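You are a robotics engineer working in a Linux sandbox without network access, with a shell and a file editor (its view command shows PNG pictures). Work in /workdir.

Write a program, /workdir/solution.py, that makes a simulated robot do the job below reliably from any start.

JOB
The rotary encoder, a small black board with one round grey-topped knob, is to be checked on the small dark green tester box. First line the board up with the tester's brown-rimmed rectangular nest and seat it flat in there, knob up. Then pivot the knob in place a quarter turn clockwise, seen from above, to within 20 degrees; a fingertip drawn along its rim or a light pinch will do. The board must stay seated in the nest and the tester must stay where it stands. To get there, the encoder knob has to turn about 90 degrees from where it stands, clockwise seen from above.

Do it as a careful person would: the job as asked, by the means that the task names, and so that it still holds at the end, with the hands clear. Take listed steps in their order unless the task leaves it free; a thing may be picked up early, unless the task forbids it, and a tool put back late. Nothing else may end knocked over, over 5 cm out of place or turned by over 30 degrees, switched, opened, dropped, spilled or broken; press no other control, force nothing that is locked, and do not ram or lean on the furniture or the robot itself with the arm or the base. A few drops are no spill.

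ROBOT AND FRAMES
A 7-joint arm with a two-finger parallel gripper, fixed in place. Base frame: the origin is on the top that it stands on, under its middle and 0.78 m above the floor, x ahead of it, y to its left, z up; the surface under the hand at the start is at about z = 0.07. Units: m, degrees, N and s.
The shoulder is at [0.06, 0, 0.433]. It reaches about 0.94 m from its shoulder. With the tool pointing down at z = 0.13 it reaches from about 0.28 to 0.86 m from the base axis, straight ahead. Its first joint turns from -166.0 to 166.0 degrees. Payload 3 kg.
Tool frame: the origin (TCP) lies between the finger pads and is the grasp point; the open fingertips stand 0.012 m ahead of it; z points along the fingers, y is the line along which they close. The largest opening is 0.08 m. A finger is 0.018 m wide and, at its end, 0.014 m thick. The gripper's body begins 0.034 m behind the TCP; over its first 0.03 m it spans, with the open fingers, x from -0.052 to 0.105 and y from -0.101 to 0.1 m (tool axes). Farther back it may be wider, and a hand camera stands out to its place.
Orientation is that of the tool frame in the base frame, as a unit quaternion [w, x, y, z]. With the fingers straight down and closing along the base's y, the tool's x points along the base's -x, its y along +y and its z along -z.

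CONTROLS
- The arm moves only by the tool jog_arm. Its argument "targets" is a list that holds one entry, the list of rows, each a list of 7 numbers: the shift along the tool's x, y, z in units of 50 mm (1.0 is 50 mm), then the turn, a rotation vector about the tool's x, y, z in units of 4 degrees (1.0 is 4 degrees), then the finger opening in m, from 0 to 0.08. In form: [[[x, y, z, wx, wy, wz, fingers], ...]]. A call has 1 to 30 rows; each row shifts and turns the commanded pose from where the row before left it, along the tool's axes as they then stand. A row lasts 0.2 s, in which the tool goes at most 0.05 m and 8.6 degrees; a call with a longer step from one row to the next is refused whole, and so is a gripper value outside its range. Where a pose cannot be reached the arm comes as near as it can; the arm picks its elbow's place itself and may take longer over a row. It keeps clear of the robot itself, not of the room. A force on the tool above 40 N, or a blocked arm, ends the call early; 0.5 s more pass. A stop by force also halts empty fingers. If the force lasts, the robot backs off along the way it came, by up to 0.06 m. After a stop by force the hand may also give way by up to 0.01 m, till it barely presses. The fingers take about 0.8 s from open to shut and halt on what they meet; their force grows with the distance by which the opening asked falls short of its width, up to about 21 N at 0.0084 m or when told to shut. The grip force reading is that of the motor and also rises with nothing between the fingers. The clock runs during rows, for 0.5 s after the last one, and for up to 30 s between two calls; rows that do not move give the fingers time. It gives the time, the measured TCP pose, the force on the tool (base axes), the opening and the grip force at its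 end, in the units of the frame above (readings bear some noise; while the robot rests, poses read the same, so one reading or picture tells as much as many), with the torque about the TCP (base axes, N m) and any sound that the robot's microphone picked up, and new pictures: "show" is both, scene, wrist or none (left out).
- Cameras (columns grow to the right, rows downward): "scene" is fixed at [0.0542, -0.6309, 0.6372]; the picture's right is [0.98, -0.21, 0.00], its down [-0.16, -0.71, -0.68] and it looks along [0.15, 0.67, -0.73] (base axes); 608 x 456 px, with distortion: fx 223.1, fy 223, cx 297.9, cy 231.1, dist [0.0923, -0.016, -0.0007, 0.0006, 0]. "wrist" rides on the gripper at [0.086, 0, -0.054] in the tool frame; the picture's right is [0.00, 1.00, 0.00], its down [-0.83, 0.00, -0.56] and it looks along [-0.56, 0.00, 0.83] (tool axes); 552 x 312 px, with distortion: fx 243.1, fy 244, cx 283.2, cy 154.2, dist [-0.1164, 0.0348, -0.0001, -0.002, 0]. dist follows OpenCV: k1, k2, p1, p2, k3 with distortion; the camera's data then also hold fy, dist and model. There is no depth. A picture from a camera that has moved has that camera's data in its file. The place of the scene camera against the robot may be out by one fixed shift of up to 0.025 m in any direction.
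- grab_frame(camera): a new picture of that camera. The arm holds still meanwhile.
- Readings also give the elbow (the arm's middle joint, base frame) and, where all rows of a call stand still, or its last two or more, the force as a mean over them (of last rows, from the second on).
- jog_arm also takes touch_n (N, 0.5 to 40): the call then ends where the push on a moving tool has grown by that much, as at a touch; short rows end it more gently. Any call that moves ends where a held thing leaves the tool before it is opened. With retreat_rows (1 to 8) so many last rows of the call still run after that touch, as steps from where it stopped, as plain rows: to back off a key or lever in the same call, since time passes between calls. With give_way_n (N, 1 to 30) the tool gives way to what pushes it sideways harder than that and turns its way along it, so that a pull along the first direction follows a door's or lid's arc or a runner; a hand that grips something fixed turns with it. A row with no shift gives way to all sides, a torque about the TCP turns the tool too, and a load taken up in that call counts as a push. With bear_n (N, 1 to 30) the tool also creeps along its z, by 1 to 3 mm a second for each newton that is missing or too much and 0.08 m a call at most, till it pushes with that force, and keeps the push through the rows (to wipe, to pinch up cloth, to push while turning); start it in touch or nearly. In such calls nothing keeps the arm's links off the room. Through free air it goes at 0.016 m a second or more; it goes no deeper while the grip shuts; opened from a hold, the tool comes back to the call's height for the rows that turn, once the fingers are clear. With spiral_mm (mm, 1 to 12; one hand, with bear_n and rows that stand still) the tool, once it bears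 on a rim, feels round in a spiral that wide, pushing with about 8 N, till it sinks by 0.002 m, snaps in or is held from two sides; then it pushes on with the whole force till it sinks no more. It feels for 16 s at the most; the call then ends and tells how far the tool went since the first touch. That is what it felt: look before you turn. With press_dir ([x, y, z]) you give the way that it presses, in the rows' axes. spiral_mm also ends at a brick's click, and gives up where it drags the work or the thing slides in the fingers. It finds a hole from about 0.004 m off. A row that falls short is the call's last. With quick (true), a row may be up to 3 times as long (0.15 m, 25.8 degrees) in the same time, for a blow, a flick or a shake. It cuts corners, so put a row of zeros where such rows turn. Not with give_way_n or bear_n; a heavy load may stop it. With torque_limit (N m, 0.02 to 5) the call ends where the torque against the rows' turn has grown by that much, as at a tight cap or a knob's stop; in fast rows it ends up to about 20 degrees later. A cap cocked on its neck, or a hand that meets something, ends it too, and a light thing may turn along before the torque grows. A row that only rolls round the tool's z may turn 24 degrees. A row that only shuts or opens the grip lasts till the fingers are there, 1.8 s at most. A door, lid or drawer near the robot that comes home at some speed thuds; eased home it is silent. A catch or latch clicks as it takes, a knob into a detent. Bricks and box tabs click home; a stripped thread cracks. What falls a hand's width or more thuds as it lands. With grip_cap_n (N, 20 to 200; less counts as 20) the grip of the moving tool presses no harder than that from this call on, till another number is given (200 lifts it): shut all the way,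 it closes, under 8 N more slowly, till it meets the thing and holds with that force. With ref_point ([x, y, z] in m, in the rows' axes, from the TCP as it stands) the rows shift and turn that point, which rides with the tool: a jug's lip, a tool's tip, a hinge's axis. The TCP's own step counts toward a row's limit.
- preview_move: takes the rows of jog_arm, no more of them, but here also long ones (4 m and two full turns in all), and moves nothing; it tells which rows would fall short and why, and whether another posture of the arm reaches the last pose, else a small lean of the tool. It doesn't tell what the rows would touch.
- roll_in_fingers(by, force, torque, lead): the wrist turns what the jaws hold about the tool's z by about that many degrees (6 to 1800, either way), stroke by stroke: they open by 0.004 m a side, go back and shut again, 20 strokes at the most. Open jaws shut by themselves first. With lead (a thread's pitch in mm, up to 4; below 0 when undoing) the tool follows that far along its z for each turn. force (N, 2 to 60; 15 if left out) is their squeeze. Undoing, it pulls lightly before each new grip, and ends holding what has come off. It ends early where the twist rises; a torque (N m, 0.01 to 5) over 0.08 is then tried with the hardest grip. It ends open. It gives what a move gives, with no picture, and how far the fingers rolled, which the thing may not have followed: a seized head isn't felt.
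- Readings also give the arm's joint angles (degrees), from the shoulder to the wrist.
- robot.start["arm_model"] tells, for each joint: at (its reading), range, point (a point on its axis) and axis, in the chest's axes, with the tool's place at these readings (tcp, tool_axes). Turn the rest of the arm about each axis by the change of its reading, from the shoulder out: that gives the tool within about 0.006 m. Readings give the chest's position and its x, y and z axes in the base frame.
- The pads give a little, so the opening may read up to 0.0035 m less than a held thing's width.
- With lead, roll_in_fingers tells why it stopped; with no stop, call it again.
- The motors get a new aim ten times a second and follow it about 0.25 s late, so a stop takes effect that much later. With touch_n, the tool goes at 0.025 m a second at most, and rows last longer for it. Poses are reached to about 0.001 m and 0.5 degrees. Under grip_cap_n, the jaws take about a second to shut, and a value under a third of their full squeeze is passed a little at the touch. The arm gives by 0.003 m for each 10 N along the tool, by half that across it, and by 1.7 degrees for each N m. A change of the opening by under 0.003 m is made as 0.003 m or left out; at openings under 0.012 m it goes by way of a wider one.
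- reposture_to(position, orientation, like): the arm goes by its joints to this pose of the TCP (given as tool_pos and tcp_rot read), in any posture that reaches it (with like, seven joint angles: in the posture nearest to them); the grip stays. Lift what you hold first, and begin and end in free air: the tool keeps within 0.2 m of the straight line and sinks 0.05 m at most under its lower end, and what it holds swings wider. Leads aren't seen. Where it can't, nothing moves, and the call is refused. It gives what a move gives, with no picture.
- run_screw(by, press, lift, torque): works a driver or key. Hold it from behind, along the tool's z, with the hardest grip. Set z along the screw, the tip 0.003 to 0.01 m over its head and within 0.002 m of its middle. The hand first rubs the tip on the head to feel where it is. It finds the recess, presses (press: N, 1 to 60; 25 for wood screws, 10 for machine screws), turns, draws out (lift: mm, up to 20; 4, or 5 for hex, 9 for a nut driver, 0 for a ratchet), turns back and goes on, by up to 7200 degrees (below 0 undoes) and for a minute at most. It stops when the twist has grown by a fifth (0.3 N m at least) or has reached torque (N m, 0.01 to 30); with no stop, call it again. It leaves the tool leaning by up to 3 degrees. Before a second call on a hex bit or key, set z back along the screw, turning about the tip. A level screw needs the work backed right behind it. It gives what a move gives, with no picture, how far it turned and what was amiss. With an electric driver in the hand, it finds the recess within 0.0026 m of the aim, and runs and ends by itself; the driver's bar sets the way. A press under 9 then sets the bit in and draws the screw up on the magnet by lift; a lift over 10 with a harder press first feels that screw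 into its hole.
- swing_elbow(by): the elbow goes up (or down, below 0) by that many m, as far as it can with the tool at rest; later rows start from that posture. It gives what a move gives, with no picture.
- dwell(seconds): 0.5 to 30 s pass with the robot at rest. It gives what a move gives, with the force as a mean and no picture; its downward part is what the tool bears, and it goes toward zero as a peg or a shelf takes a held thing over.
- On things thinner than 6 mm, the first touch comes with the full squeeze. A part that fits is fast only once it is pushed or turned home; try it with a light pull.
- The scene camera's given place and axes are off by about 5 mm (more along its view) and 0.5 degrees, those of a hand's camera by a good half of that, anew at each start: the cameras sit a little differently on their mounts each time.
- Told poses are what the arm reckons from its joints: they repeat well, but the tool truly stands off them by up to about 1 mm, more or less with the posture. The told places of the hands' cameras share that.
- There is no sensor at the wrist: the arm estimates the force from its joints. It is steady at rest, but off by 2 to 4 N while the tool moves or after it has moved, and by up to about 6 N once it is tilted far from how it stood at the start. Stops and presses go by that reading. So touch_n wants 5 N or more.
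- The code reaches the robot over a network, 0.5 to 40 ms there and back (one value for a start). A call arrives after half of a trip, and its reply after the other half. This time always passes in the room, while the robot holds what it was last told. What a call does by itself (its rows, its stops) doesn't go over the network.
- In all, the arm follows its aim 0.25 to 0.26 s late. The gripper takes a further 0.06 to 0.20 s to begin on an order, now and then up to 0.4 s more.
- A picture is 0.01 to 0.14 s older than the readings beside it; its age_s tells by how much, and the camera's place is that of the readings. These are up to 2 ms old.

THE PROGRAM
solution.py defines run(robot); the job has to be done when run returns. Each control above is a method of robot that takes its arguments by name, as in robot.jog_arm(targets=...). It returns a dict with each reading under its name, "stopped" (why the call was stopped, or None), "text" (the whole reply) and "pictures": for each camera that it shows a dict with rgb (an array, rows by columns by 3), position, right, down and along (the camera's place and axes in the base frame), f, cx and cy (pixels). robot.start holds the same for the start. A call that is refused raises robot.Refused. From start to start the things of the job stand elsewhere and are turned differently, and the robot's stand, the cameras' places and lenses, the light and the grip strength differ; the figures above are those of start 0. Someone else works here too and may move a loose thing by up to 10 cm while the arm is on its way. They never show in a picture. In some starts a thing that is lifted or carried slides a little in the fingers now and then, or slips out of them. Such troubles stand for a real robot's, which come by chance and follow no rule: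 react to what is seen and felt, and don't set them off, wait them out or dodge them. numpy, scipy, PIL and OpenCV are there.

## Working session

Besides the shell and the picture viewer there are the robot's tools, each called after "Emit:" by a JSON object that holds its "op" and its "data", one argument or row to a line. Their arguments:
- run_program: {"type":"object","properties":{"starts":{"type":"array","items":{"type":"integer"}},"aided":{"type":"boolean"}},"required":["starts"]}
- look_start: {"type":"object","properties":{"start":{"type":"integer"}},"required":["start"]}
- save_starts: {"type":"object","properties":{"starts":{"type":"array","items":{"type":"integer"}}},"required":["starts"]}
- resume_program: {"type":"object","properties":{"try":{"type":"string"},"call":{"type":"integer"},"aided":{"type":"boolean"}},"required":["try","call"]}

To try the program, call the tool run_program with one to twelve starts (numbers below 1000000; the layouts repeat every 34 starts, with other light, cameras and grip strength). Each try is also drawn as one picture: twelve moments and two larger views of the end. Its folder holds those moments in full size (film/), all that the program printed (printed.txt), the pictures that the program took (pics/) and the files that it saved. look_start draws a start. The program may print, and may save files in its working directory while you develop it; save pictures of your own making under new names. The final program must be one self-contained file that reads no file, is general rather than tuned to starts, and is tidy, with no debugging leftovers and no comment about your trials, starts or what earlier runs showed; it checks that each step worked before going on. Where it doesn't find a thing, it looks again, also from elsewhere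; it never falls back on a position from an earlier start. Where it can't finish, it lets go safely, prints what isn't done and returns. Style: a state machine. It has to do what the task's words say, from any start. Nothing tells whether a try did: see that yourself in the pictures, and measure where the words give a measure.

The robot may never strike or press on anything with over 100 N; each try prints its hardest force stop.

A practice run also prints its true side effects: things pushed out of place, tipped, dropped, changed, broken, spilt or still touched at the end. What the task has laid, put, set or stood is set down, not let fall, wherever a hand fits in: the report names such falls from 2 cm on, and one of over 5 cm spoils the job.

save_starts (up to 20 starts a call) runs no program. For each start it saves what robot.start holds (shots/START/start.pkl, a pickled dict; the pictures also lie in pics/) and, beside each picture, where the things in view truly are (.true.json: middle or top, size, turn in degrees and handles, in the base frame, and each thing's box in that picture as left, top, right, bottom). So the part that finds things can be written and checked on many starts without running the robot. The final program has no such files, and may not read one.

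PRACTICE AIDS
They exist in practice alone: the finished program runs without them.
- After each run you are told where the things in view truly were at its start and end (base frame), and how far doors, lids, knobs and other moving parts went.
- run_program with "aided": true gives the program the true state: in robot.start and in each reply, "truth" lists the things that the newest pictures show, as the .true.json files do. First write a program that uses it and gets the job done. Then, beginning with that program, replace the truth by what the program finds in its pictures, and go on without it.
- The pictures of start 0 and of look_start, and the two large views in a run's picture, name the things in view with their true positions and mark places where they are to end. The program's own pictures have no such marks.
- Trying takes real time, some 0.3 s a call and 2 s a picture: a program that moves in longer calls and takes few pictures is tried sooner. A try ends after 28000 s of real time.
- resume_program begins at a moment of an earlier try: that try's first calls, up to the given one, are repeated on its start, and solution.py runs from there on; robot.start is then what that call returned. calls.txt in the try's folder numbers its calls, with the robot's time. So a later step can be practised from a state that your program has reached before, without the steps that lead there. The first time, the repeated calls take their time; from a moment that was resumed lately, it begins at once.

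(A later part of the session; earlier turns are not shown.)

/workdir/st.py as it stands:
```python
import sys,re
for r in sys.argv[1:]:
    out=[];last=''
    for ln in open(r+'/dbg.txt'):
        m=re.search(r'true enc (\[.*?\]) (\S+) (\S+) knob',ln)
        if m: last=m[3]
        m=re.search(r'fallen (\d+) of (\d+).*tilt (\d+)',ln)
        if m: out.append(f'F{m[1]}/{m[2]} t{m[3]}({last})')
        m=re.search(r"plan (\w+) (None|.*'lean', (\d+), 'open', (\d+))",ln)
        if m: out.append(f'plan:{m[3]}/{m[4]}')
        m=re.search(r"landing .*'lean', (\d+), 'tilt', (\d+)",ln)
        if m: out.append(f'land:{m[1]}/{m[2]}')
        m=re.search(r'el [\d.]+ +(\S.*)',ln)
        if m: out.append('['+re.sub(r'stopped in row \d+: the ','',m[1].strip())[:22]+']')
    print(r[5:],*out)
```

Emit:
{"op": "run_program", "data": {
  "starts": [4,6,7,8,10,14],
  "aided": true
}}

```text
start 4: the program ran to its end; ended at 484 s after 292 calls; force stops 0; side effects: none; picture: runs/015_start4/film.png
truly, at the start (base frame, m): rotary encoder middle [0.288, -0.625, 0.077], turned -9.0 degrees; encoder nest top [0.425, -0.59, 0.09], turned -45.0 degrees; encoder knob middle [0.287, -0.628, 0.093], turned to 0.0 degrees (shut 0.0, open 360.0); tare button middle [0.322, -0.333, 0.089], slid to -0.0 (shut 0.0, open 0.002); parts scale middle [0.331, -0.284, 0.08], turned -45.0 degrees; hot plate switch middle [0.526, -0.326, 0.097], turned to -12.0 degrees (shut -12.0, open 12.0); reflow hot plate middle [0.611, -0.302, 0.104], turned -45.0 degrees; encoder tester middle [0.441, -0.606, 0.083], turned -45.0 degrees; pasted circuit board middle [0.477, -0.074, 0.072], turned -45.0 degrees; pasted circuit board middle [0.537, -0.113, 0.072], turned -45.0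 degrees; encoder tester switch middle [0.453, -0.633, 0.094], turned to 12.0 degrees (shut -12.0, open 12.0); small prototyping board middle [0.653, -0.073, 0.423], turned -41.0 degrees; grey fan rotor middle [0.642, -0.114, 0.17], turned to -0.0 degrees (shut 0.0, open 360.0)
truly, at the end (base frame, m): rotary encoder middle [0.433, -0.473, 0.079], turned -136.0 degrees; encoder nest top [0.425, -0.59, 0.09], turned -45.0 degrees; encoder knob middle [0.447, -0.465, 0.078], turned to -6.4 degrees (shut 0.0, open 360.0); hot plate switch middle [0.526, -0.326, 0.097], turned to -12.0 degrees (shut -12.0, open 12.0); encoder tester middle [0.441, -0.606, 0.083], turned -45.0 degrees; encoder tester switch middle [0.453, -0.633, 0.094], turned to 12.0 degrees (shut -12.0, open 12.0); tare button middle [0.322, -0.333, 0.089], slid to -0.0 (shut 0.0, open 0.002); probe lead middle [0.614, -0.554, 0.077]; parts scale middle [0.331, -0.284, 0.08], turned -45.0 degrees; reflow hot plate middle [0.611, -0.302, 0.104], turned -45.0 degrees; probe lead middle [0.682, -0.527, 0.08]; multimeter middle [0.704, -0.427, 0.093], turned -45.0 degrees; test probe middle [0.778, -0.615, 0.077], turned -45.0 degrees; pasted circuit board middle [0.537, -0.113, 0.072], turned -45.0 degrees; grey fan rotor middle [0.642, -0.114, 0.17], turned to -0.0 degrees (shut 0.0, open 360.0); test probe middle [0.813, -0.579, 0.077], turned -45.0 degrees
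truly, parts that move: encoder knob turns from 0 (shut) to 360 (open) degrees: 0 at the start, -7.5 to 0 on the way, -6.4 at the end; tare button slides from 0 (shut) to 2 (open) mm: -0 at the start, -0 to -0 on the way, -0 at the end; hot plate switch turns from -12 (shut) to 12 (open) degrees: -12 at the start, -12 to -12 on the way, -12 at the end; encoder tester switch turns from -12 (shut) to 12 (open) degrees: 12 at the start, 12 to 12 on the way, 12 at the end; grey fan rotor turns from 0 (shut) to 360 (open) degrees: -0 at the start, -0 to -0 on the way, -0 at the end; meter dial turns from -60 (shut) to 60 (open) degrees: -60 at the start, -60 to -60 on the way, -60 at the end; grey fan switch turns from -12 (shut) to 12 (open) degrees: -12 at the start, -12 to -12 on the way, -12 at the end
Not done: the step "find_again" did not work.
grasp find_again grasp carry find_again look_over_tester pick_up put_down find_again look_round pick_up put_down find_again look_round pick_up put_down find_again look_round pick_up put_down find_again look_round pick_up put_down find_again look_round pick_up put_down find_again look_round pick_up put_down find_again look_round pick_up put_down find_again look_round pick_up put_down find_again look_round pick_up put_down find_again look_round pick_up put_down give_up

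start 6: the program ran to its end; ended at 91 s after 70 calls; force stops 0; side effects: none; picture: runs/015_start6/film.png
truly, at the start (base frame, m): rotary encoder middle [0.223, -0.536, 0.077], turned 5.0 degrees; encoder nest top [0.34, -0.605, 0.09], turned -45.0 degrees; encoder knob middle [0.223, -0.539, 0.093], turned to 0.0 degrees (shut 0.0, open 360.0); tare button middle [0.236, -0.348, 0.089], slid to -0.0 (shut 0.0, open 0.002); parts scale middle [0.245, -0.299, 0.08], turned -45.0 degrees; hot plate switch middle [0.456, -0.326, 0.097], turned to -12.0 degrees (shut -12.0, open 12.0); encoder tester middle [0.355, -0.621, 0.083], turned -45.0 degrees; encoder tester switch middle [0.368, -0.648, 0.094], turned to 12.0 degrees (shut -12.0, open 12.0); reflow hot plate middle [0.54, -0.302, 0.104], turned -45.0 degrees
truly, at the end (base frame, m): rotary encoder middle [0.341, -0.605, 0.097], turned -44.0 degrees; encoder nest top [0.34, -0.605, 0.09], turned -45.0 degrees; encoder knob middle [0.338, -0.607, 0.113], turned to 91.7 degrees (shut 0.0, open 360.0); encoder tester switch middle [0.368, -0.648, 0.094], turned to 12.0 degrees (shut -12.0, open 12.0); encoder tester middle [0.355, -0.621, 0.083], turned -45.0 degrees; probe lead middle [0.543, -0.554, 0.077]; probe lead middle [0.612, -0.527, 0.08]; multimeter middle [0.634, -0.427, 0.093], turned -45.0 degrees; test probe middle [0.707, -0.615, 0.077], turned -45.0 degrees; reflow hot plate middle [0.54, -0.302, 0.104], turned -45.0 degrees; test probe middle [0.743, -0.58, 0.077], turned -45.0 degrees
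truly, parts that move: encoder knob turns from 0 (shut) to 360 (open) degrees: 0 at the start, 0 to 91.7 on the way, 91.7 at the end; tare button slides from 0 (shut) to 2 (open) mm: -0 at the start, -0 to -0 on the way, -0 at the end; hot plate switch turns from -12 (shut) to 12 (open) degrees: -12 at the start, -12 to -12 on the way, -12 at the end; encoder tester switch turns from -12 (shut) to 12 (open) degrees: 12 at the start, 12 to 12 on the way, 12 at the end; meter dial turns from -60 (shut) to 60 (open) degrees: -60 at the start, -60 to -60 on the way, -60 at the end
The board is seated and the knob is turned by 90 degrees clockwise.
grasp carry find_again grasp carry line_up lower inspect turn inspect finish

start 7: the program ran to its end; ended at 511 s after 303 calls; force stops 0; side effects: none; picture: runs/015_start7/film.png
truly, at the start (base frame, m): rotary encoder middle [0.196, -0.623, 0.077], turned -106.0 degrees; encoder nest top [0.336, -0.52, 0.09], turned -45.0 degrees; encoder knob middle [0.193, -0.622, 0.093], turned to 0.0 degrees (shut 0.0, open 360.0)
truly, at the end (base frame, m): rotary encoder middle [0.212, -0.492, 0.079], turned 19.0 degrees; encoder nest top [0.336, -0.52, 0.09], turned -45.0 degrees; encoder knob middle [0.225, -0.484, 0.078], turned to -10.2 degrees (shut 0.0, open 360.0); encoder tester middle [0.352, -0.535, 0.083], turned -45.0 degrees; encoder tester switch middle [0.364, -0.562, 0.094], turned to 12.0 degrees (shut -12.0, open 12.0); tare button middle [0.233, -0.262, 0.089], slid to -0.0 (shut 0.0, open 0.002); parts scale middle [0.242, -0.213, 0.08], turned -45.0 degrees; hot plate switch middle [0.456, -0.326, 0.097], turned to -12.0 degrees (shut -12.0, open 12.0); probe lead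 middle [0.543, -0.554, 0.077]; reflow hot plate middle [0.54, -0.302, 0.104], turned -45.0 degrees; probe lead middle [0.612, -0.527, 0.08]; meter dial middle [0.629, -0.431, 0.11], turned to -60.0 degrees (shut -60.0, open 60.0)
truly, parts that move: encoder knob turns from 0 (shut) to 360 (open) degrees: 0 at the start, -10.2 to 6.6 on the way, -10.2 at the end; encoder tester switch turns from -12 (shut) to 12 (open) degrees: 12 at the start, 12 to 12 on the way, 12 at the end; hot plate switch turns from -12 (shut) to 12 (open) degrees: -12 at the start, -12 to -12 on the way, -12 at the end; tare button slides from 0 (shut) to 2 (open) mm: -0 at the start, -0 to -0 on the way, -0 at the end; meter dial turns from -60 (shut) to 60 (open) degrees: -60 at the start, -60 to -60 on the way, -60 at the end; grey fan switch turns from -12 (shut) to 12 (open) degrees: -12 at the start, -12 to -12 on the way, -12 at the end
Not done: the step "find_again" did not work.
grasp carry find_again look_over_tester pick_up put_down find_again look_round pick_up put_down find_again look_round pick_up put_down find_again look_round pick_up put_down find_again look_round pick_up put_down find_again look_round pick_up put_down find_again look_round pick_up put_down find_again look_round pick_up put_down find_again look_round pick_up put_down find_again look_round pick_up put_down find_again look_round pick_up put_down find_again look_round pick_up put_down give_up

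start 8: the program ran to its end; ended at 527 s after 324 calls; force stops 0; side effects: none; picture: runs/015_start8/film.png
truly, at the start (base frame, m): rotary encoder middle [0.244, -0.699, 0.077], turned 165.0 degrees; encoder nest top [0.345, -0.599, 0.09], turned -45.0 degrees; encoder knob middle [0.245, -0.696, 0.093], turned to 0.0 degrees (shut 0.0, open 360.0); capacitor middle [0.523, -0.112, 0.437], turned -45.0 degrees; controller board middle [0.527, -0.088, 0.297], turned -52.0 degrees; chargers drawer middle [0.524, -0.06, 0.37], slid to 0.0 (shut 0.0, open 0.115); controllers drawer middle [0.524, -0.06, 0.304], slid to 0.0 (shut 0.0, open 0.115); capacitors drawer middle [0.524, -0.06, 0.435], slid to 0.0 (shut 0.0, open 0.115); display module middle [0.578, -0.148, 0.293], turned -46.0 degrees; small prototyping board middle [0.583, -0.144, 0.423], turned -41.0 degrees; positioning drawer middle [0.614, -0.149, 0.37], slid to 0.0 (shut 0.0, open 0.115); displays drawer middle [0.614, -0.149, 0.304], slid to 0.0 (shut 0.0, open 0.115); display module middle [0.616, -0.186, 0.293], turned -42.0 degrees; blank boards drawer middle [0.614, -0.149, 0.435], slid to -0.0 (shut 0.0, open 0.115); small prototyping board middle [0.619, -0.181, 0.423], turned -37.0 degrees; grey fan rotor middle [0.571, -0.185, 0.17], turned to -0.0 degrees (shut 0.0, open 360.0)
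truly, at the end (base frame, m): rotary encoder middle [0.346, -0.474, 0.079], turned 33.0 degrees; encoder nest top [0.345, -0.599, 0.09], turned -45.0 degrees; encoder knob middle [0.357, -0.462, 0.078], turned to 2.1 degrees (shut 0.0, open 360.0); hot plate switch middle [0.456, -0.397, 0.097], turned to -12.0 degrees (shut -12.0, open 12.0); encoder tester middle [0.36, -0.614, 0.083], turned -45.0 degrees; tare button middle [0.241, -0.341, 0.089], slid to -0.0 (shut 0.0, open 0.002); encoder tester switch middle [0.373, -0.642, 0.094], turned to 12.0 degrees (shut -12.0, open 12.0); parts scale middle [0.25, -0.293, 0.08], turned -45.0 degrees; reflow hot plate middle [0.54, -0.372, 0.104], turned -45.0 degrees; probe lead middle [0.543, -0.625, 0.077]; meter dial middle [0.63, -0.502, 0.11], turned to -60.0 degrees (shut -60.0, open 60.0); multimeter middle [0.634, -0.498, 0.093], turned -45.0 degrees; probe lead middle [0.612, -0.597, 0.08]; grey fan switch middle [0.579, -0.251, 0.088], turned to -12.0 degrees (shut -12.0, open 12.0); pasted circuit board middle [0.467, -0.184, 0.072], turned -45.0 degrees; grey fan rotor middle [0.571, -0.185, 0.17], turned to -0.0 degrees (shut 0.0, open 360.0)
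truly, parts that move: encoder knob turns from 0 (shut) to 360 (open) degrees: 0 at the start, 0 to 8.5 on the way, 2.1 at the end; chargers drawer slides from 0 (shut) to 115 (open) mm: 0 at the start, 0 to 0 on the way, 0 at the end; controllers drawer slides from 0 (shut) to 115 (open) mm: 0 at the start, 0 to 0 on the way, 0 at the end; capacitors drawer slides from 0 (shut) to 115 (open) mm: 0 at the start, 0 to 0 on the way, -0 at the end; positioning drawer slides from 0 (shut) to 115 (open) mm: 0 at the start, 0 to 0 on the way, 0 at the end; displays drawer slides from 0 (shut) to 115 (open) mm: 0 at the start, 0 to 0 on the way, 0 at the end; blank boards drawer slides from 0 (shut) to 115 (open) mm: -0 at the start, -0 to -0 on the way, -0 at the end; grey fan rotor turns from 0 (shut) to 360 (open) degrees: -0 at the start, -0 to -0 on the way, -0 at the end
Not done: the step "find_again" did not work.
grasp carry find_again look_over_tester look_round pick_up put_down find_again look_round pick_up put_down find_again look_round pick_up put_down find_again look_round pick_up put_down find_again look_round pick_up put_down find_again look_round pick_up put_down find_again look_round pick_up put_down find_again look_round pick_up put_down find_again look_round pick_up put_down find_again look_round pick_up put_down find_again look_round pick_up put_down find_again look_round pick_up put_down give_up

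start 10: the program ran to its end; ended at 39 s after 22 calls; force stops 0; side effects: none; picture: runs/015_start10/film.png
truly, at the start (base frame, m): rotary encoder middle [0.111, -0.627, 0.077], turned -36.0 degrees; encoder nest top [0.357, -0.659, 0.09], turned -45.0 degrees; encoder knob middle [0.109, -0.629, 0.093], turned to 0.0 degrees (shut 0.0, open 360.0)
truly, at the end (base frame, m): rotary encoder middle [0.111, -0.627, 0.077], turned -36.0 degrees; encoder nest top [0.357, -0.659, 0.09], turned -45.0 degrees; encoder knob middle [0.109, -0.629, 0.093], turned to 0.0 degrees (shut 0.0, open 360.0); tare button middle [0.253, -0.402, 0.089], slid to -0.0 (shut 0.0, open 0.002); parts scale middle [0.262, -0.353, 0.08], turned -45.0 degrees; encoder tester middle [0.372, -0.674, 0.083], turned -45.0 degrees; encoder tester switch middle [0.385, -0.702, 0.094], turned to 12.0 degrees (shut -12.0, open 12.0); hot plate switch middle [0.456, -0.397, 0.097], turned to -12.0 degrees (shut -12.0, open 12.0)
truly, parts that move: encoder knob turns from 0 (shut) to 360 (open) degrees: 0 at the start, 0 to 0 on the way, 0 at the end; encoder tester switch turns from -12 (shut) to 12 (open) degrees: 12 at the start, 12 to 12 on the way, 12 at the end; hot plate switch turns from -12 (shut) to 12 (open) degrees: -12 at the start, -12 to -12 on the way, -12 at the end; tare button slides from 0 (shut) to 2 (open) mm: -0 at the start, -0 to -0 on the way, -0 at the end
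Not done: the tester was not found.

start 14: the program ran to its end; ended at 145 s after 95 calls; force stops 0; side effects: none; picture: runs/015_start14/film.png
truly, at the start (base frame, m): rotary encoder middle [0.242, -0.588, 0.077], turned 51.0 degrees; encoder nest top [0.386, -0.559, 0.09], turned -45.0 degrees; encoder knob middle [0.245, -0.59, 0.093], turned to 0.0 degrees (shut 0.0, open 360.0); hot plate switch middle [0.491, -0.291, 0.097], turned to -12.0 degrees (shut -12.0, open 12.0); tare button middle [0.282, -0.302, 0.089], slid to -0.0 (shut 0.0, open 0.002); parts scale middle [0.291, -0.253, 0.08], turned -45.0 degrees; reflow hot plate middle [0.575, -0.266, 0.104], turned -45.0 degrees; grey fan rotor middle [0.607, -0.079, 0.17], turned to -0.0 degrees (shut 0.0, open 360.0); controller board middle [0.563, 0.018, 0.297], turned -52.0 degrees; positioning drawer middle [0.65, -0.043, 0.37], slid to 0.0 (shut 0.0, open 0.115); displays drawer middle [0.65, -0.043, 0.304], slid to 0.0 (shut 0.0, open 0.115); pasted circuit board middle [0.502, -0.078, 0.072], turned -45.0 degrees; chargers drawer middle [0.56, 0.047, 0.37], slid to 0.0 (shut 0.0, open 0.115); controllers drawer middle [0.56, 0.047, 0.304], slid to 0.0 (shut 0.0, open 0.115); grey fan switch middle [0.614, -0.145, 0.088], turned to -12.0 degrees (shut -12.0, open 12.0); pasted circuit board middle [0.442, -0.039, 0.072], turned -45.0 degrees
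truly, at the end (base frame, m): rotary encoder middle [0.386, -0.559, 0.097], turned -46.0 degrees; encoder nest top [0.386, -0.559, 0.09], turned -45.0 degrees; encoder knob middle [0.383, -0.561, 0.113], turned to 88.3 degrees (shut 0.0, open 360.0); encoder tester switch middle [0.414, -0.602, 0.094], turned to 12.0 degrees (shut -12.0, open 12.0); encoder tester middle [0.401, -0.575, 0.083], turned -45.0 degrees; probe lead middle [0.579, -0.519, 0.077]; probe lead middle [0.647, -0.491, 0.08]; hot plate switch middle [0.491, -0.291, 0.097], turned to -12.0 degrees (shut -12.0, open 12.0); tare button middle [0.282, -0.302, 0.089], slid to -0.0 (shut 0.0, open 0.002); meter dial middle [0.665, -0.396, 0.11], turned to -60.0 degrees (shut -60.0, open 60.0); multimeter middle [0.669, -0.391, 0.093], turned -45.0 degrees; parts scale middle [0.291, -0.253, 0.08], turned -45.0 degrees; test probe middle [0.743, -0.58, 0.077], turned -45.0 degrees; reflow hot plate middle [0.575, -0.266, 0.104], turned -45.0 degrees; test probe middle [0.778, -0.544, 0.077], turned -45.0 degrees; power resistor middle [0.794, -0.493, 0.077], turned -45.0 degrees
truly, parts that move: encoder knob turns from 0 (shut) to 360 (open) degrees: 0 at the start, 0 to 88.3 on the way, 88.3 at the end; hot plate switch turns from -12 (shut) to 12 (open) degrees: -12 at the start, -12 to -12 on the way, -12 at the end; tare button slides from 0 (shut) to 2 (open) mm: -0 at the start, -0 to -0 on the way, -0 at the end; grey fan rotor turns from 0 (shut) to 360 (open) degrees: -0 at the start, -0 to -0 on the way, -0 at the end; positioning drawer slides from 0 (shut) to 115 (open) mm: 0 at the start, 0 to 0 on the way, 0 at the end; displays drawer slides from 0 (shut) to 115 (open) mm: 0 at the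 start, 0 to 0 on the way, 0 at the end; chargers drawer slides from 0 (shut) to 115 (open) mm: 0 at the start, 0 to 0 on the way, 0 at the end; controllers drawer slides from 0 (shut) to 115 (open) mm: 0 at the start, 0 to 0 on the way, 0 at the end
The board is seated and the knob is turned by 88 degrees clockwise.
grasp find_again grasp carry find_again look_over_tester pick_up put_down find_again grasp carry line_up lower inspect turn inspect finish
```

```bash
cd /workdir && ls && wc -l src/* && python st.py runs/015_* 2>&1 | head -150
```

```text
build.sh
bundle.py
cands.pkl
core.py
crops.py
d1.py
d10.py
d11.py
d12.py
d13.py
d14.py
d15.py
d16.py
d17.out
d17.py
d18.py
d19.py
d2.py
d20.py
d21.py
d22.py
d23.py
d24.py
d25.py
d3.py
d4.py
d5.py
d6.py
d7.py
d8.py
d9.py
dev.py
dv.py
ed.json
falls.pkl
fd.json
lib0.py
models.py
mont.py
o0
o1
old
ov.py
pics
rect.py
runs
shots
showlog.py
sl.sh
sm.py
solution.py
src
st.py
start0
t1.py
t2.py
t3.py
t4.py
t5.py
t6.py
t7.py
tab.py
tb.pkl
td.json
view
vis.py
zoom.py
  685 src/a_vision.py
  131 src/b_arm.py
  497 src/c_job.py
   22 src/y_drop.py
   65 src/z_dev.py
 1400 total
015_start10
015_start14 F329/395 t1(0) plan:0/45 land:1/0 [click]
015_start4 F366/510 t98(95) plan:3/32 land:3/98 F257/324 t96(95) plan:24/45 land:26/98 F244/313 t95(95) plan:30/45 land:30/95 F237/312 t95(95) plan:24/45 land:27/98 F250/320 t94(95) plan:30/45 land:20/44 F261/328 t95(95) plan:24/45 land:24/95 F249/320 t94(95) plan:27/45 land:28/95 F245/318 t94(95) plan:30/45 land:20/44 [force on the tool chan] F255/325 t94(95) plan:27/45 land:29/96 [force on the tool chan] F240/311 t97(95) plan:24/45 land:25/98 F253/325 t96(95) plan:21/45 land:23/98
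015_start6
015_start7 F431/529 t95(95) plan:3/45 land:6/98 F300/362 t97(95) plan:24/45 land:32/41 F279/342 t95(95) plan:21/45 land:32/43 [force on the tool chan] F277/343 t96(95) plan:21/45 land:31/44 F282/345 t97(95) plan:24/45 land:32/41 [force on the tool chan] F298/358 t96(95) plan:21/45 land:31/44 F278/341 t97(95) plan:21/45 land:32/44 F279/342 t96(95) plan:21/45 land:32/43 F277/340 t97(95) plan:24/45 land:32/42 F279/339 t97(95) plan:24/45 land:31/42 F273/334 t97(95) plan:24/45 land:31/42 F278/338 t98(95) plan:24/45 land:31/43
015_start8 F196/252 t96(95) F315/367 t96(95) plan:6/45 land:8/98 F382/459 t95(95) plan:21/45 land:24/98 F384/464 t94(95) plan:27/45 land:25/42 [force on the tool chan] F369/433 t96(95) plan:21/45 land:23/98 F378/460 t96(95) plan:21/45 land:23/98 F384/468 t96(95) plan:21/45 land:23/98 F375/459 t95(95) plan:24/45 land:27/98 F374/457 t93(95) plan:30/45 land:25/38 [click force on the too] F359/423 t96(95) plan:21/45 land:23/98 F381/464 t96(95) plan:21/45 land:23/98 F376/459 t95(95) plan:21/45 land:24/98 F378/458 t96(95) plan:27/45 land:25/43
```

```bash
cd /workdir && cat src/c_job.py
```

```text
# ------------------------------------------------------------------ the job

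GRIP_HEIGHT = KNOB_TOP - 2.0
CARRY_HEIGHT = NEST_HEIGHT + 14.0
LOOKOUT_HEIGHT = 190.0
CLUTTER_HEIGHT = 42.0
OVER_RIM = 7.0
QUARTER_TURN = 90.0
BOARD_SLACK = 3.0

# How far a thing may be from where it is believed: along x, y and z, then about them.
ROUGHLY = (6, 6, 4, 0.5, 0.5, 8)
ON_BENCH = (5, 5, 0.1, 0.1, 0.1, 8)
IN_NEST = (2, 3, 1, 4, 4, 4)
STANDING_STILL = (2, 2, 0.3, 0.1, 0.1, 1.5)
IN_FINGERS = (0.3, 0.2, 2, 0.3, 2, 2)


def camera_correction(views, nest):
    """The wrist camera's true pose in its told one, and the tester's, from views all round it."""
    corners = np.array([(x, y, z) for x in (-17, 60) for y in (-28, 28) for z in (-5, 5)], float)

    def image(camera, T):
        q = apply(inv(camera) @ T, corners)
        return (q[:, :2] / q[:, 2:]).ravel() * 250

    def errors(v):
        correction, T = pose(v[:3], v[3:6]), nest @ level(v[6:9], v[9])
        misfits = [image(picture.told @ correction, T) - image(picture.T, seen) for picture, seen in views]
        doubts = np.r_[v[:3] / 6, v[3:6] / 0.5, (T[2, 3] - BENCH_HEIGHT - NEST_HEIGHT) / 1.0]
        return np.r_[np.concatenate(misfits), doubts]

    v = least_squares(errors, np.zeros(10)).x
    return pose(v[:3], v[3:6]), nest @ level(v[6:9], v[9]), np.abs(errors(v)[:-7]).max()


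class Job:
    """The states of the job. Each one returns the state that follows, or None at the end."""

    def __init__(self, robot):
        self.robot, self.arm = robot, Arm(robot)
        self.home = self.arm.position
        self.wood = wood_colour(Picture(robot.start['pictures']['wrist']), self.home)
        self.bench = BENCH_HEIGHT
        self.nest = None
        self.empty_views = []     # pictures of the tester without the encoder, each with the nest's pose
        self.encoder = None
        self.held = None          # the encoder's pose in the tool's frame
        self.spot = None          # where a held encoder can be put down
        self.first_mark = None    # the bearing of the knob's mark before it was turned
        self.turned = 0.0
        self.snags = 0
        self.trouble = ''

    def run(self):
        state, visits = self.find_tester, {}
        while state:
            visits[state] = visits.get(state, 0) + 1
            if visits[state] > 12:
                state = self.fail('the step "%s" did not work' % state.__name__)
            try:
                state = state()
            except (Blocked, self.robot.Refused) as reason:
                if state == self.give_up:
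                    print('Not done: %s.' % self.trouble)
                    return
                state = self.fail('a move could not be made (%s)' % reason)

    def fail(self, trouble):
        self.trouble = trouble
        return self.give_up

    # ---- looking

    def look_at_bench(self):
        """A picture from the wrist that leaves out the tester, once that is found."""
        picture = self.arm.look()
        if self.nest is not None:
            picture.hide(apply(self.nest, TESTER_HULL))
        return picture

    def recognise(self, picture, model, centre, reach, detail=0.72):
        """The poses at which a picture clearly shows a thing standing on the bench, most likely first."""
        spread = ROUGHLY if model is TESTER else ON_BENCH
        for found in sightings(picture, model, centre, reach, self.bench):
            guesses = []
            for misfit, T in found:
                if misfit < min(found[0][0] + 0.2, 0.6) and not any(agree(T, other, 30, 40) for other in guesses):
                    guesses.append(T)
            if guesses and on_bare_bench(picture, model, guesses[0], self.wood):
                best = max((close_in(picture, model, T, spread) for T in guesses[:4]), key=lambda body: body.likeness)
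                if best.likeness > 0.78 and best.detail > detail and norm(best.T[:2, 3] - centre[:2]) < reach:
                    yield best.T

    def search(self, model, first, reach, detail):
        """Look all round from one place and then from another; go close only to what looks like the thing."""
        arm = self.arm
        for lookout in (first, self.clear_spot(first) + (0, 0, LOOKOUT_HEIGHT)):
            arm.rise(lookout[2])
            hints = sightings(arm.overview(), model, lookout, reach, self.bench, 12)
            angles = [wrist_angle(lookout, bearing(found[0][1][:3, 3] - lookout)) for found in hints[:1]]
            for angle in angles + [-110, -37, 37, 110]:
                arm.rise(lookout[2])
                arm.go(hand_pose(lookout, wrist_yaw(lookout, angle)))
                for guess in self.recognise(self.look_at_bench(), model, lookout, reach, detail):
                    for T in self.recognise(self.visit(guess[:3, 3]), model, guess[:3, 3], 150):
                        return T
        return None

    def visit(self, place, angle=None):
        """Go and take a close picture of a place on the bench."""
        arm, place = self.arm, np.r_[place[:2], self.bench + 15]
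        angle = 0.5 * wrist_angle(place, arm.yaw) if angle is None else angle
        goal = arm.viewpoint(place, wrist_yaw(place, angle), 190)
        arm.rise(goal[2, 3])
        arm.go(goal)
        return self.look_at_bench()

    def look_on_bench(self):
        """The encoder's pose where it stands or lies on the bench near its last place, else None."""
        place = self.encoder[:3, 3]
        for angle in (None, -math.copysign(70, wrist_angle(place, self.arm.yaw))):
            picture = self.visit(place, angle)
            found = next(self.recognise(picture, ENCODER, place, 150), None)
            if found is None and self.held is not None:
                spots = dark_spots(picture, place, 100, self.bench + 12, 13, 1)
                found = self.look_round(spots[0]) if spots else None
            if found is not None:
                return found
        return None

    def look_round(self, spot):
        """The encoder's pose where it is the thing that lies at a spot on the bench, else None."""
        arm, views = self.arm, []
        side = math.copysign(1, wrist_angle(spot, arm.yaw))
        for angle in (90, 30, -30, -90):
            arm.go(arm.viewpoint(spot, wrist_yaw(spot, side * angle), 140))
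            patch = Patch(self.look_at_bench(), spot + solid(circle(0, 0, 20), -12, 12), 20)
            views.append((patch, islands(patch)))
        T, evidence, total = fallen_pose(views, spot, self.bench)
        return landed(T, self.bench) if evidence > max(150, 0.65 * total) else None

    def look_over_tester(self):
        """The encoder's pose where it lies on or beside the tester, else None."""
        arm, views = self.arm, []
        for older, nest in self.empty_views[::-1]:
            older = copy.copy(older)
            older.T = self.nest @ inv(nest) @ older.T
            arm.go(older.T @ inv(arm.mount @ arm.correction))
            patch = Patch(arm.look(), apply(self.nest, TESTER.points), 55)
            views.append((patch, novelty(patch, *earlier(patch, older, self.nest[2, 3]))))
        T, evidence, _ = fallen_pose(views, apply(self.nest, TESTER_MIDDLE), self.bench)
        return T if evidence > 200 else None

    def measure_encoder(self, picture):
        """The encoder's pose where it stands on the bench as believed, else None."""
        body = Body(ENCODER, self.encoder, ON_BENCH)
        fit(picture, [body], [(TESTER, self.nest)])
        return level([*body.T[:2, 3], self.bench], heading(body.T)) if body.likeness > 0.7 else None

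    def measure_both(self, picture, board):
        """Fit the encoder and the tester in one picture; False where one of them is not there."""
        tester = Body(TESTER, self.nest, STANDING_STILL)
        fit(picture, [board, tester], sigmas=(2.0, 1.2, 0.8))
        if min(board.likeness, tester.likeness) < 0.6:
            return False
        self.encoder, self.nest = board.T, tester.T
        return True

    def measure_load(self):
        """Look at the encoder in the fingers over the nest; a slide in the fingers is followed."""
        picture, tool = self.arm.look(), self.arm.T
        boards = [Body(ENCODER, tool @ pose((0, 0, slide)) @ self.held, IN_FINGERS, tool) for slide in (0, 4, 8, 12)]
        for board in boards:
            fit(picture, [board], [(TESTER, self.nest)], sigmas=(2.0, 0.8))
        held = inv(tool) @ max(boards, key=lambda board: board.likeness + 0.04 * (board is boards[0])).belief
        for _ in range(3):
            board = Body(ENCODER, tool @ held, IN_FINGERS, tool)
            if not self.measure_both(picture, board):
                return False
            if agree(board.T, board.belief, 1.0, 2.5):
                break
            held = inv(tool) @ board.T
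        self.held = held
        return True

    def follow_mark(self, picture):
        """Read how far the knob has turned on the board; False where its mark can't be seen."""
        mark = read_pointer(picture, self.encoder)
        if mark is None:
            return False
        if self.first_mark is None:
            self.first_mark = mark + self.turned
        self.turned = wrap(self.first_mark - mark)
        return True

    # ---- judging and planning

    def seat(self, height=0.0):
        """The encoder's pose in the middle of the nest, or that much above it."""
        return self.nest @ pose((0, 0, height)) @ inv(pose(BOARD_MIDDLE))

    def off_seat(self):
        return twist(inv(self.seat()) @ self.encoder)

    def in_nest(self):
        return (np.abs(self.off_seat()) < (2.5, 7.5, 2.3, 5, 5, 8)).all()

    def holding(self):
        return self.arm.opening == SHUT and self.arm.width > 5

    def gap(self, points, block=TESTER_BLOCKS[0]):
        """How far points are to the side of a block of the tester."""
        middle, half, _ = block
        return norm(np.maximum(np.abs(apply(inv(self.nest), points)[..., :2] - middle) - half, 0), axis=-1)

    def clear_spot(self, near):
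        return bare_place(Picture(self.robot.start['pictures']['scene']), near, self.bench)

    def clearance(self, tool, hand, roomy):
        """How far the hand stays above the bench, the tester and, unless there is room, what stands about."""
        points = apply(tool, hand)
        ground = np.where(hand[:, 2] > -30, 0.0, 3.0 if roomy else CLUTTER_HEIGHT)
        for block in TESTER_BLOCKS:
            ground = np.maximum(ground, (self.gap(points, block) < 2) * (NEST_HEIGHT + block[2]))
        return (points[:, 2] - self.bench - ground).min()

    def grasp_turn(self):
        """The tool's yaw on the encoder: best closing across the board, and within the wrist's range."""
        def cost(offset):
            angles = [abs(wrist_angle(T[:3, 3], heading(T) + offset)) for T in (self.encoder, self.nest)]
            return 10 * max(max(angles) - WRIST_FREEDOM, 0) + abs(abs(offset) - 90)
        return min(range(-180, 180, 5), key=cost)

    def free_grasp(self, roomy):
        """The tool's pose and opening that take the knob as it lies, as nearly along it as there is room for."""
        knob, axis = apply(self.encoder, (0, 0, 24)), self.encoder[:3, 2]
        plans = []
        for angle, pitch in itertools.product(np.arange(-WRIST_FREEDOM, WRIST_FREEDOM, 3), range(-45, 46, 3)):
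            tool = hand_pose(knob, wrist_yaw(knob, angle), pitch)
            _, askew, along = np.degrees(np.arcsin(np.clip(-axis @ tool[:3, :3], -1, 1)))
            if abs(askew) < 5 and (roomy or abs(pitch) <= 24):
                for depth, opening in itertools.product((7, 5, 3.5, 2), (AROUND_KNOB, 32.0, 22.0)):
                    cost = 2 * abs(askew) - along + 0.02 * abs(angle) + 80 / depth + 300 / (opening - 12)
                    plans.append((cost, tool @ pose((0, 0, depth - 12)), opening))
        hands = {opening: hand_points(opening) for _, _, opening in plans[:3]}
        plans.sort(key=lambda plan: plan[0])
        return next((plan[1:] for plan in plans if self.clearance(plan[1], hands[plan[2]], roomy) > 1), None)

    def landing(self):
        """The tool's pose that puts the load on the spot: so that it will stand, or else on its side."""
        hand, plans = hand_points(32.0), []
        for pitch in range(-50, 51):
            tool = hand_pose(self.spot, wrist_yaw(self.spot, SIDEWAYS), pitch)
            load = landed(tool @ self.held, self.bench)
            if self.clearance(load @ inv(self.held), hand, True) > 0.5:
                plans.append((tilt(load) if tilt(load) < 45 else 45 + abs(tilt(load) - 98), load @ inv(self.held)))
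        return min(plans, key=lambda plan: plan[0], default=(0, None))[1]

    def deal_with(self, T):
        """The state that suits the encoder at this pose."""
        self.encoder = T
        if self.in_nest():
            return self.inspect
        standing = tilt(T) < 10 and abs(T[2, 3] - self.bench) < 4
        return self.grasp if standing and self.gap(T[:3, 3]) > 42 else self.pick_up

    # ---- states: finding

    def find_tester(self):
        self.nest = None
        self.nest = self.search(TESTER, self.home, reach=700, detail=0.4)
        return self.fail('the tester was not found') if self.nest is None else self.calibrate

    def calibrate(self):
        """The wrist camera is not quite where it is told to be: measure it on the tester."""
        arm, views = self.arm, []
        middle = apply(self.nest, TESTER_MIDDLE)
        for angle, distance, pitch in ((-85, 135, 0), (-30, 150, 22), (10, 135, 0), (95, 135, 0)):
            arm.go(arm.viewpoint(middle, wrist_yaw(middle, angle), distance, pitch))
            picture = arm.look()
            body = close_in(picture, TESTER, self.nest, (15, 15, 15, 2, 2, 5))
            if body.likeness < 0.8 or body.detail < 0.6:
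                return self.find_tester
            views.append((picture, body.T))
            arm.correction, self.nest, error = camera_correction(views, level(self.nest[:3, 3], heading(self.nest)))
        self.bench = self.nest[2, 3] - NEST_HEIGHT
        for picture, _ in views:
            picture.T = picture.told @ arm.correction
        self.empty_views = [(picture, self.nest) for picture, _ in views]
        return self.find_encoder if error < 2.5 else self.calibrate

    def find_encoder(self):
        found = self.search(ENCODER, np.r_[self.nest[:2, 3], self.bench + LOOKOUT_HEIGHT], reach=360, detail=0.65)
        return self.fail('the encoder was not found') if found is None else self.deal_with(found)

    def find_again(self):
        """The encoder has moved or slipped out: look round where it was last."""
        self.arm.rise(self.bench + 90)
        self.arm.grip(WIDE)
        looks = [self.look_on_bench, self.look_over_tester]
        for look in looks if self.gap(self.encoder[:3, 3]) > 30 else looks[::-1]:
            found = look()
            if found is not None:
                return self.deal_with(found)
        return self.find_encoder

    # ---- states: seating

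    def grasp(self):
        arm, offset = self.arm, self.grasp_turn()
        self.encoder = level([*self.encoder[:2, 3], self.bench], heading(self.encoder))
        arm.opening = AROUND_KNOB
        for height, stride, tolerance in ((50, 15, 6), (24, 10, 2), (0, 8, 1.5)):
            goal = hand_pose(apply(self.encoder, (0, 0, GRIP_HEIGHT + height)), heading(self.encoder) + offset)
            if not arm.move(goal, stride):
                return self.find_again
            picture = arm.look()
            seen = self.measure_encoder(picture)
            if seen is None or not agree(seen, self.encoder, tolerance, 5):
                return self.find_again
            self.encoder = seen
            if self.first_mark is None:
                self.follow_mark(picture)
        arm.settle(apply(self.encoder, (0, 0, GRIP_HEIGHT)))
        arm.grip(SHUT)
        self.spot = self.encoder[:3, 3]
        seen = self.measure_encoder(arm.look())
        if seen is None or not agree(seen, self.encoder, 2, 5) or abs(arm.width - KNOB_WIDTH) > 2:
            arm.grip(AROUND_KNOB)
            return self.find_again
        change = twist(inv(self.encoder) @ seen) / 2
        self.take(self.encoder @ pose(change[:3], change[3:]))
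        return self.carry

    def take(self, T):
        """Note how the fingers hold the encoder that was at this pose: they have centred its knob."""
        held = inv(self.arm.T) @ T
        self.held = pose((0, -apply(held, (0, 0, 22))[1], 0)) @ held
        self.snags = 0

    def carry(self):
        arm = self.arm
        arm.shift([0, 0, CARRY_HEIGHT], stride=8)
        if self.holding():
            arm.move(self.seat(CARRY_HEIGHT - NEST_HEIGHT) @ inv(self.held), swing=6)
        self.encoder = arm.T @ self.held
        return self.line_up

    def line_up(self):
        arm = self.arm
        for _ in range(6):
            if not self.holding():
                return self.find_again
            if not self.measure_load():
                return self.start_over
            if self.in_nest():
                arm.grip(AROUND_KNOB)
                return self.inspect
            error = self.off_seat() - (0, 0.4, OVER_RIM, 0, 0, 0)
            if error[2] < -1.5:
                arm.shift([0, 0, -error[2]], stride=3)
                continue
            if norm(error[3:]) > 1.8 or error[2] > 1.5:
                arm.move(self.seat(OVER_RIM) @ inv(self.encoder) @ arm.T, stride=5, swing=3)
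                continue

            def misfit(step):
                return (np.abs(error[:2] + step @ self.nest[:3, :2]) / NEST_PLAY).max() + 0.1 * norm(step)

            step = min((np.array([x, y, 0.0]) for x in range(-4, 5) for y in range(-4, 5)), key=misfit)
            if not step.any():
                break
            arm.settle(arm.position + step)
        return self.lower

    def lower(self):
        arm = self.arm
        goal = arm.position[2] - (inv(self.nest) @ arm.T @ self.held)[2, 3] + 0.6
        arm.shift([0, 0, goal - arm.position[2]], stride=1.5, touch_n=5)
        if not self.holding():
            return self.find_again
        if arm.position[2] < goal + 1.9 and self.measure_load() and self.in_nest():
            arm.grip(AROUND_KNOB)
            return self.inspect
        arm.rise(goal + OVER_RIM, stride=3)
        self.snags += 1
        return self.line_up if self.snags < 3 else self.put_down

    def start_over(self):
        """The tester or the load is not as believed: put the encoder back and find both anew."""
        self.arm.rise(self.bench + CARRY_HEIGHT + GRIP_HEIGHT + 10, stride=8)
        self.put_down()
        return self.find_tester

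    # ---- states: setting a fallen encoder on its feet

    def pick_up(self):
        arm = self.arm
        spot = self.clear_spot(self.nest[:3, 3])
        plan = self.free_grasp(roomy=norm((self.encoder[:3, 3] - spot)[:2]) < 45)
        if plan is None:
            return self.fail('the encoder lies where the fingers can not get at it')
        goal, arm.opening = plan
        arm.rise(goal[2, 3] + 50)
        for height, stride in ((50, 15), (18, 10)):
            if not arm.move(pose((0, 0, height)) @ goal, stride, swing=6):
                return self.find_again
        if arm.shift(goal[:3, 3] - arm.position, stride=2, touch_n=6):
            arm.settle(goal[:3, 3])
        elif arm.position[2] > goal[2, 3] + 3:
            return self.find_again
        arm.grip(SHUT)
        if not self.holding():
            arm.grip(plan[1])
            return self.find_again
        self.take(self.encoder)
        self.spot = spot
        return self.put_down

    def put_down(self):
        arm, goal = self.arm, self.landing()
        if goal is None:
            goal = landed(pose([*(self.spot - arm.position)[:2], 0]) @ arm.T @ self.held, self.bench) @ inv(self.held)
        lifted = landed(arm.T @ self.held, self.bench + CARRY_HEIGHT) @ inv(self.held)
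        arm.rise(lifted[2, 3], stride=8)
        for waypoint in (pose([*(goal - arm.T)[:2, 3], 0]) @ arm.T, pose((0, 0, 18)) @ goal):
            if self.holding():
                arm.move(waypoint, swing=6)
        if self.holding():
            arm.shift(goal[:3, 3] + (0, 0, 0.7) - arm.position, stride=2, touch_n=5)
            arm.grip(32.0)
        self.encoder = arm.T @ self.held
        return self.find_again

    # ---- states: turning

    def inspect(self):
        """Look at the board in the nest and read how far the mark on the knob has come round."""
        arm, seated = self.arm, False
        arm.rise(self.nest[2, 3] + KNOB_TOP + 25, stride=10)
        middle = apply(self.nest, (5, 0, 10))
        for angle in (wrist_angle(middle, arm.yaw), 80, 0, -80):
            arm.go(arm.viewpoint(middle, wrist_yaw(middle, angle), 135))
            picture = arm.look()
            believed = self.seat() @ pose((0, self.off_seat()[1], 0))
            if self.measure_both(picture, Body(ENCODER, believed, IN_NEST)):
                seated = self.in_nest()
                if not seated or self.follow_mark(picture):
                    break
        if not seated:
            return self.find_again
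        done = abs(self.turned - QUARTER_TURN) < 10 and abs(self.off_seat()[1]) < 2
        return self.finish if done else self.turn

    def turn(self):
        """Pinch the knob lightly, bring the board to the middle of the nest, and turn."""
        arm, angle = self.arm, QUARTER_TURN - self.turned
        knob = apply(self.encoder, (0, 0, GRIP_HEIGHT))
        arm.opening = AROUND_KNOB
        for height, stride in ((25, 15), (0, 8)):
            if not arm.move(hand_pose(knob + (0, 0, height), wrist_yaw(knob, angle / 2)), stride):
                return self.inspect
        if not self.measure_both(arm.look(), Body(ENCODER, self.encoder, STANDING_STILL)):
            return self.inspect
        arm.settle(apply(self.encoder, (0, 0, GRIP_HEIGHT)))
        arm.grip(LIGHT_PINCH)
        if abs(arm.width - KNOB_WIDTH) < 1.5:
            if abs(self.off_seat()[1]) > 1.5:
                arm.settle(arm.position + self.nest[:3, 1] * (0.3 - self.off_seat()[1]))
                self.encoder = self.seat()
            # The board turns in the nest before the knob follows; turning back squares it again.
            slack, yaw, rows = math.copysign(BOARD_SLACK, angle), arm.yaw, math.ceil(abs(angle) / 4 + 1)
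            arm.jog([(0, 0, 0, 0, 0, share) for share in [(angle + slack) / rows] * rows + [0, 0, -slack]])
            self.turned += wrap(yaw - arm.yaw)
        arm.grip(AROUND_KNOB)
        return self.inspect

    # ---- states: the end

    def finish(self):
        self.arm.rise(self.bench + LOOKOUT_HEIGHT)
        print('The board is seated and the knob is turned by %.0f degrees clockwise.' % self.turned)

    def give_up(self):
        if self.holding() and self.held is not None:
            self.put_down()
        if self.arm.opening < AROUND_KNOB:
            self.arm.grip(32.0)
        self.arm.rise(self.bench + LOOKOUT_HEIGHT)
        print('Not done: %s.' % self.trouble)


def run(robot):
    Job(robot).run()
```

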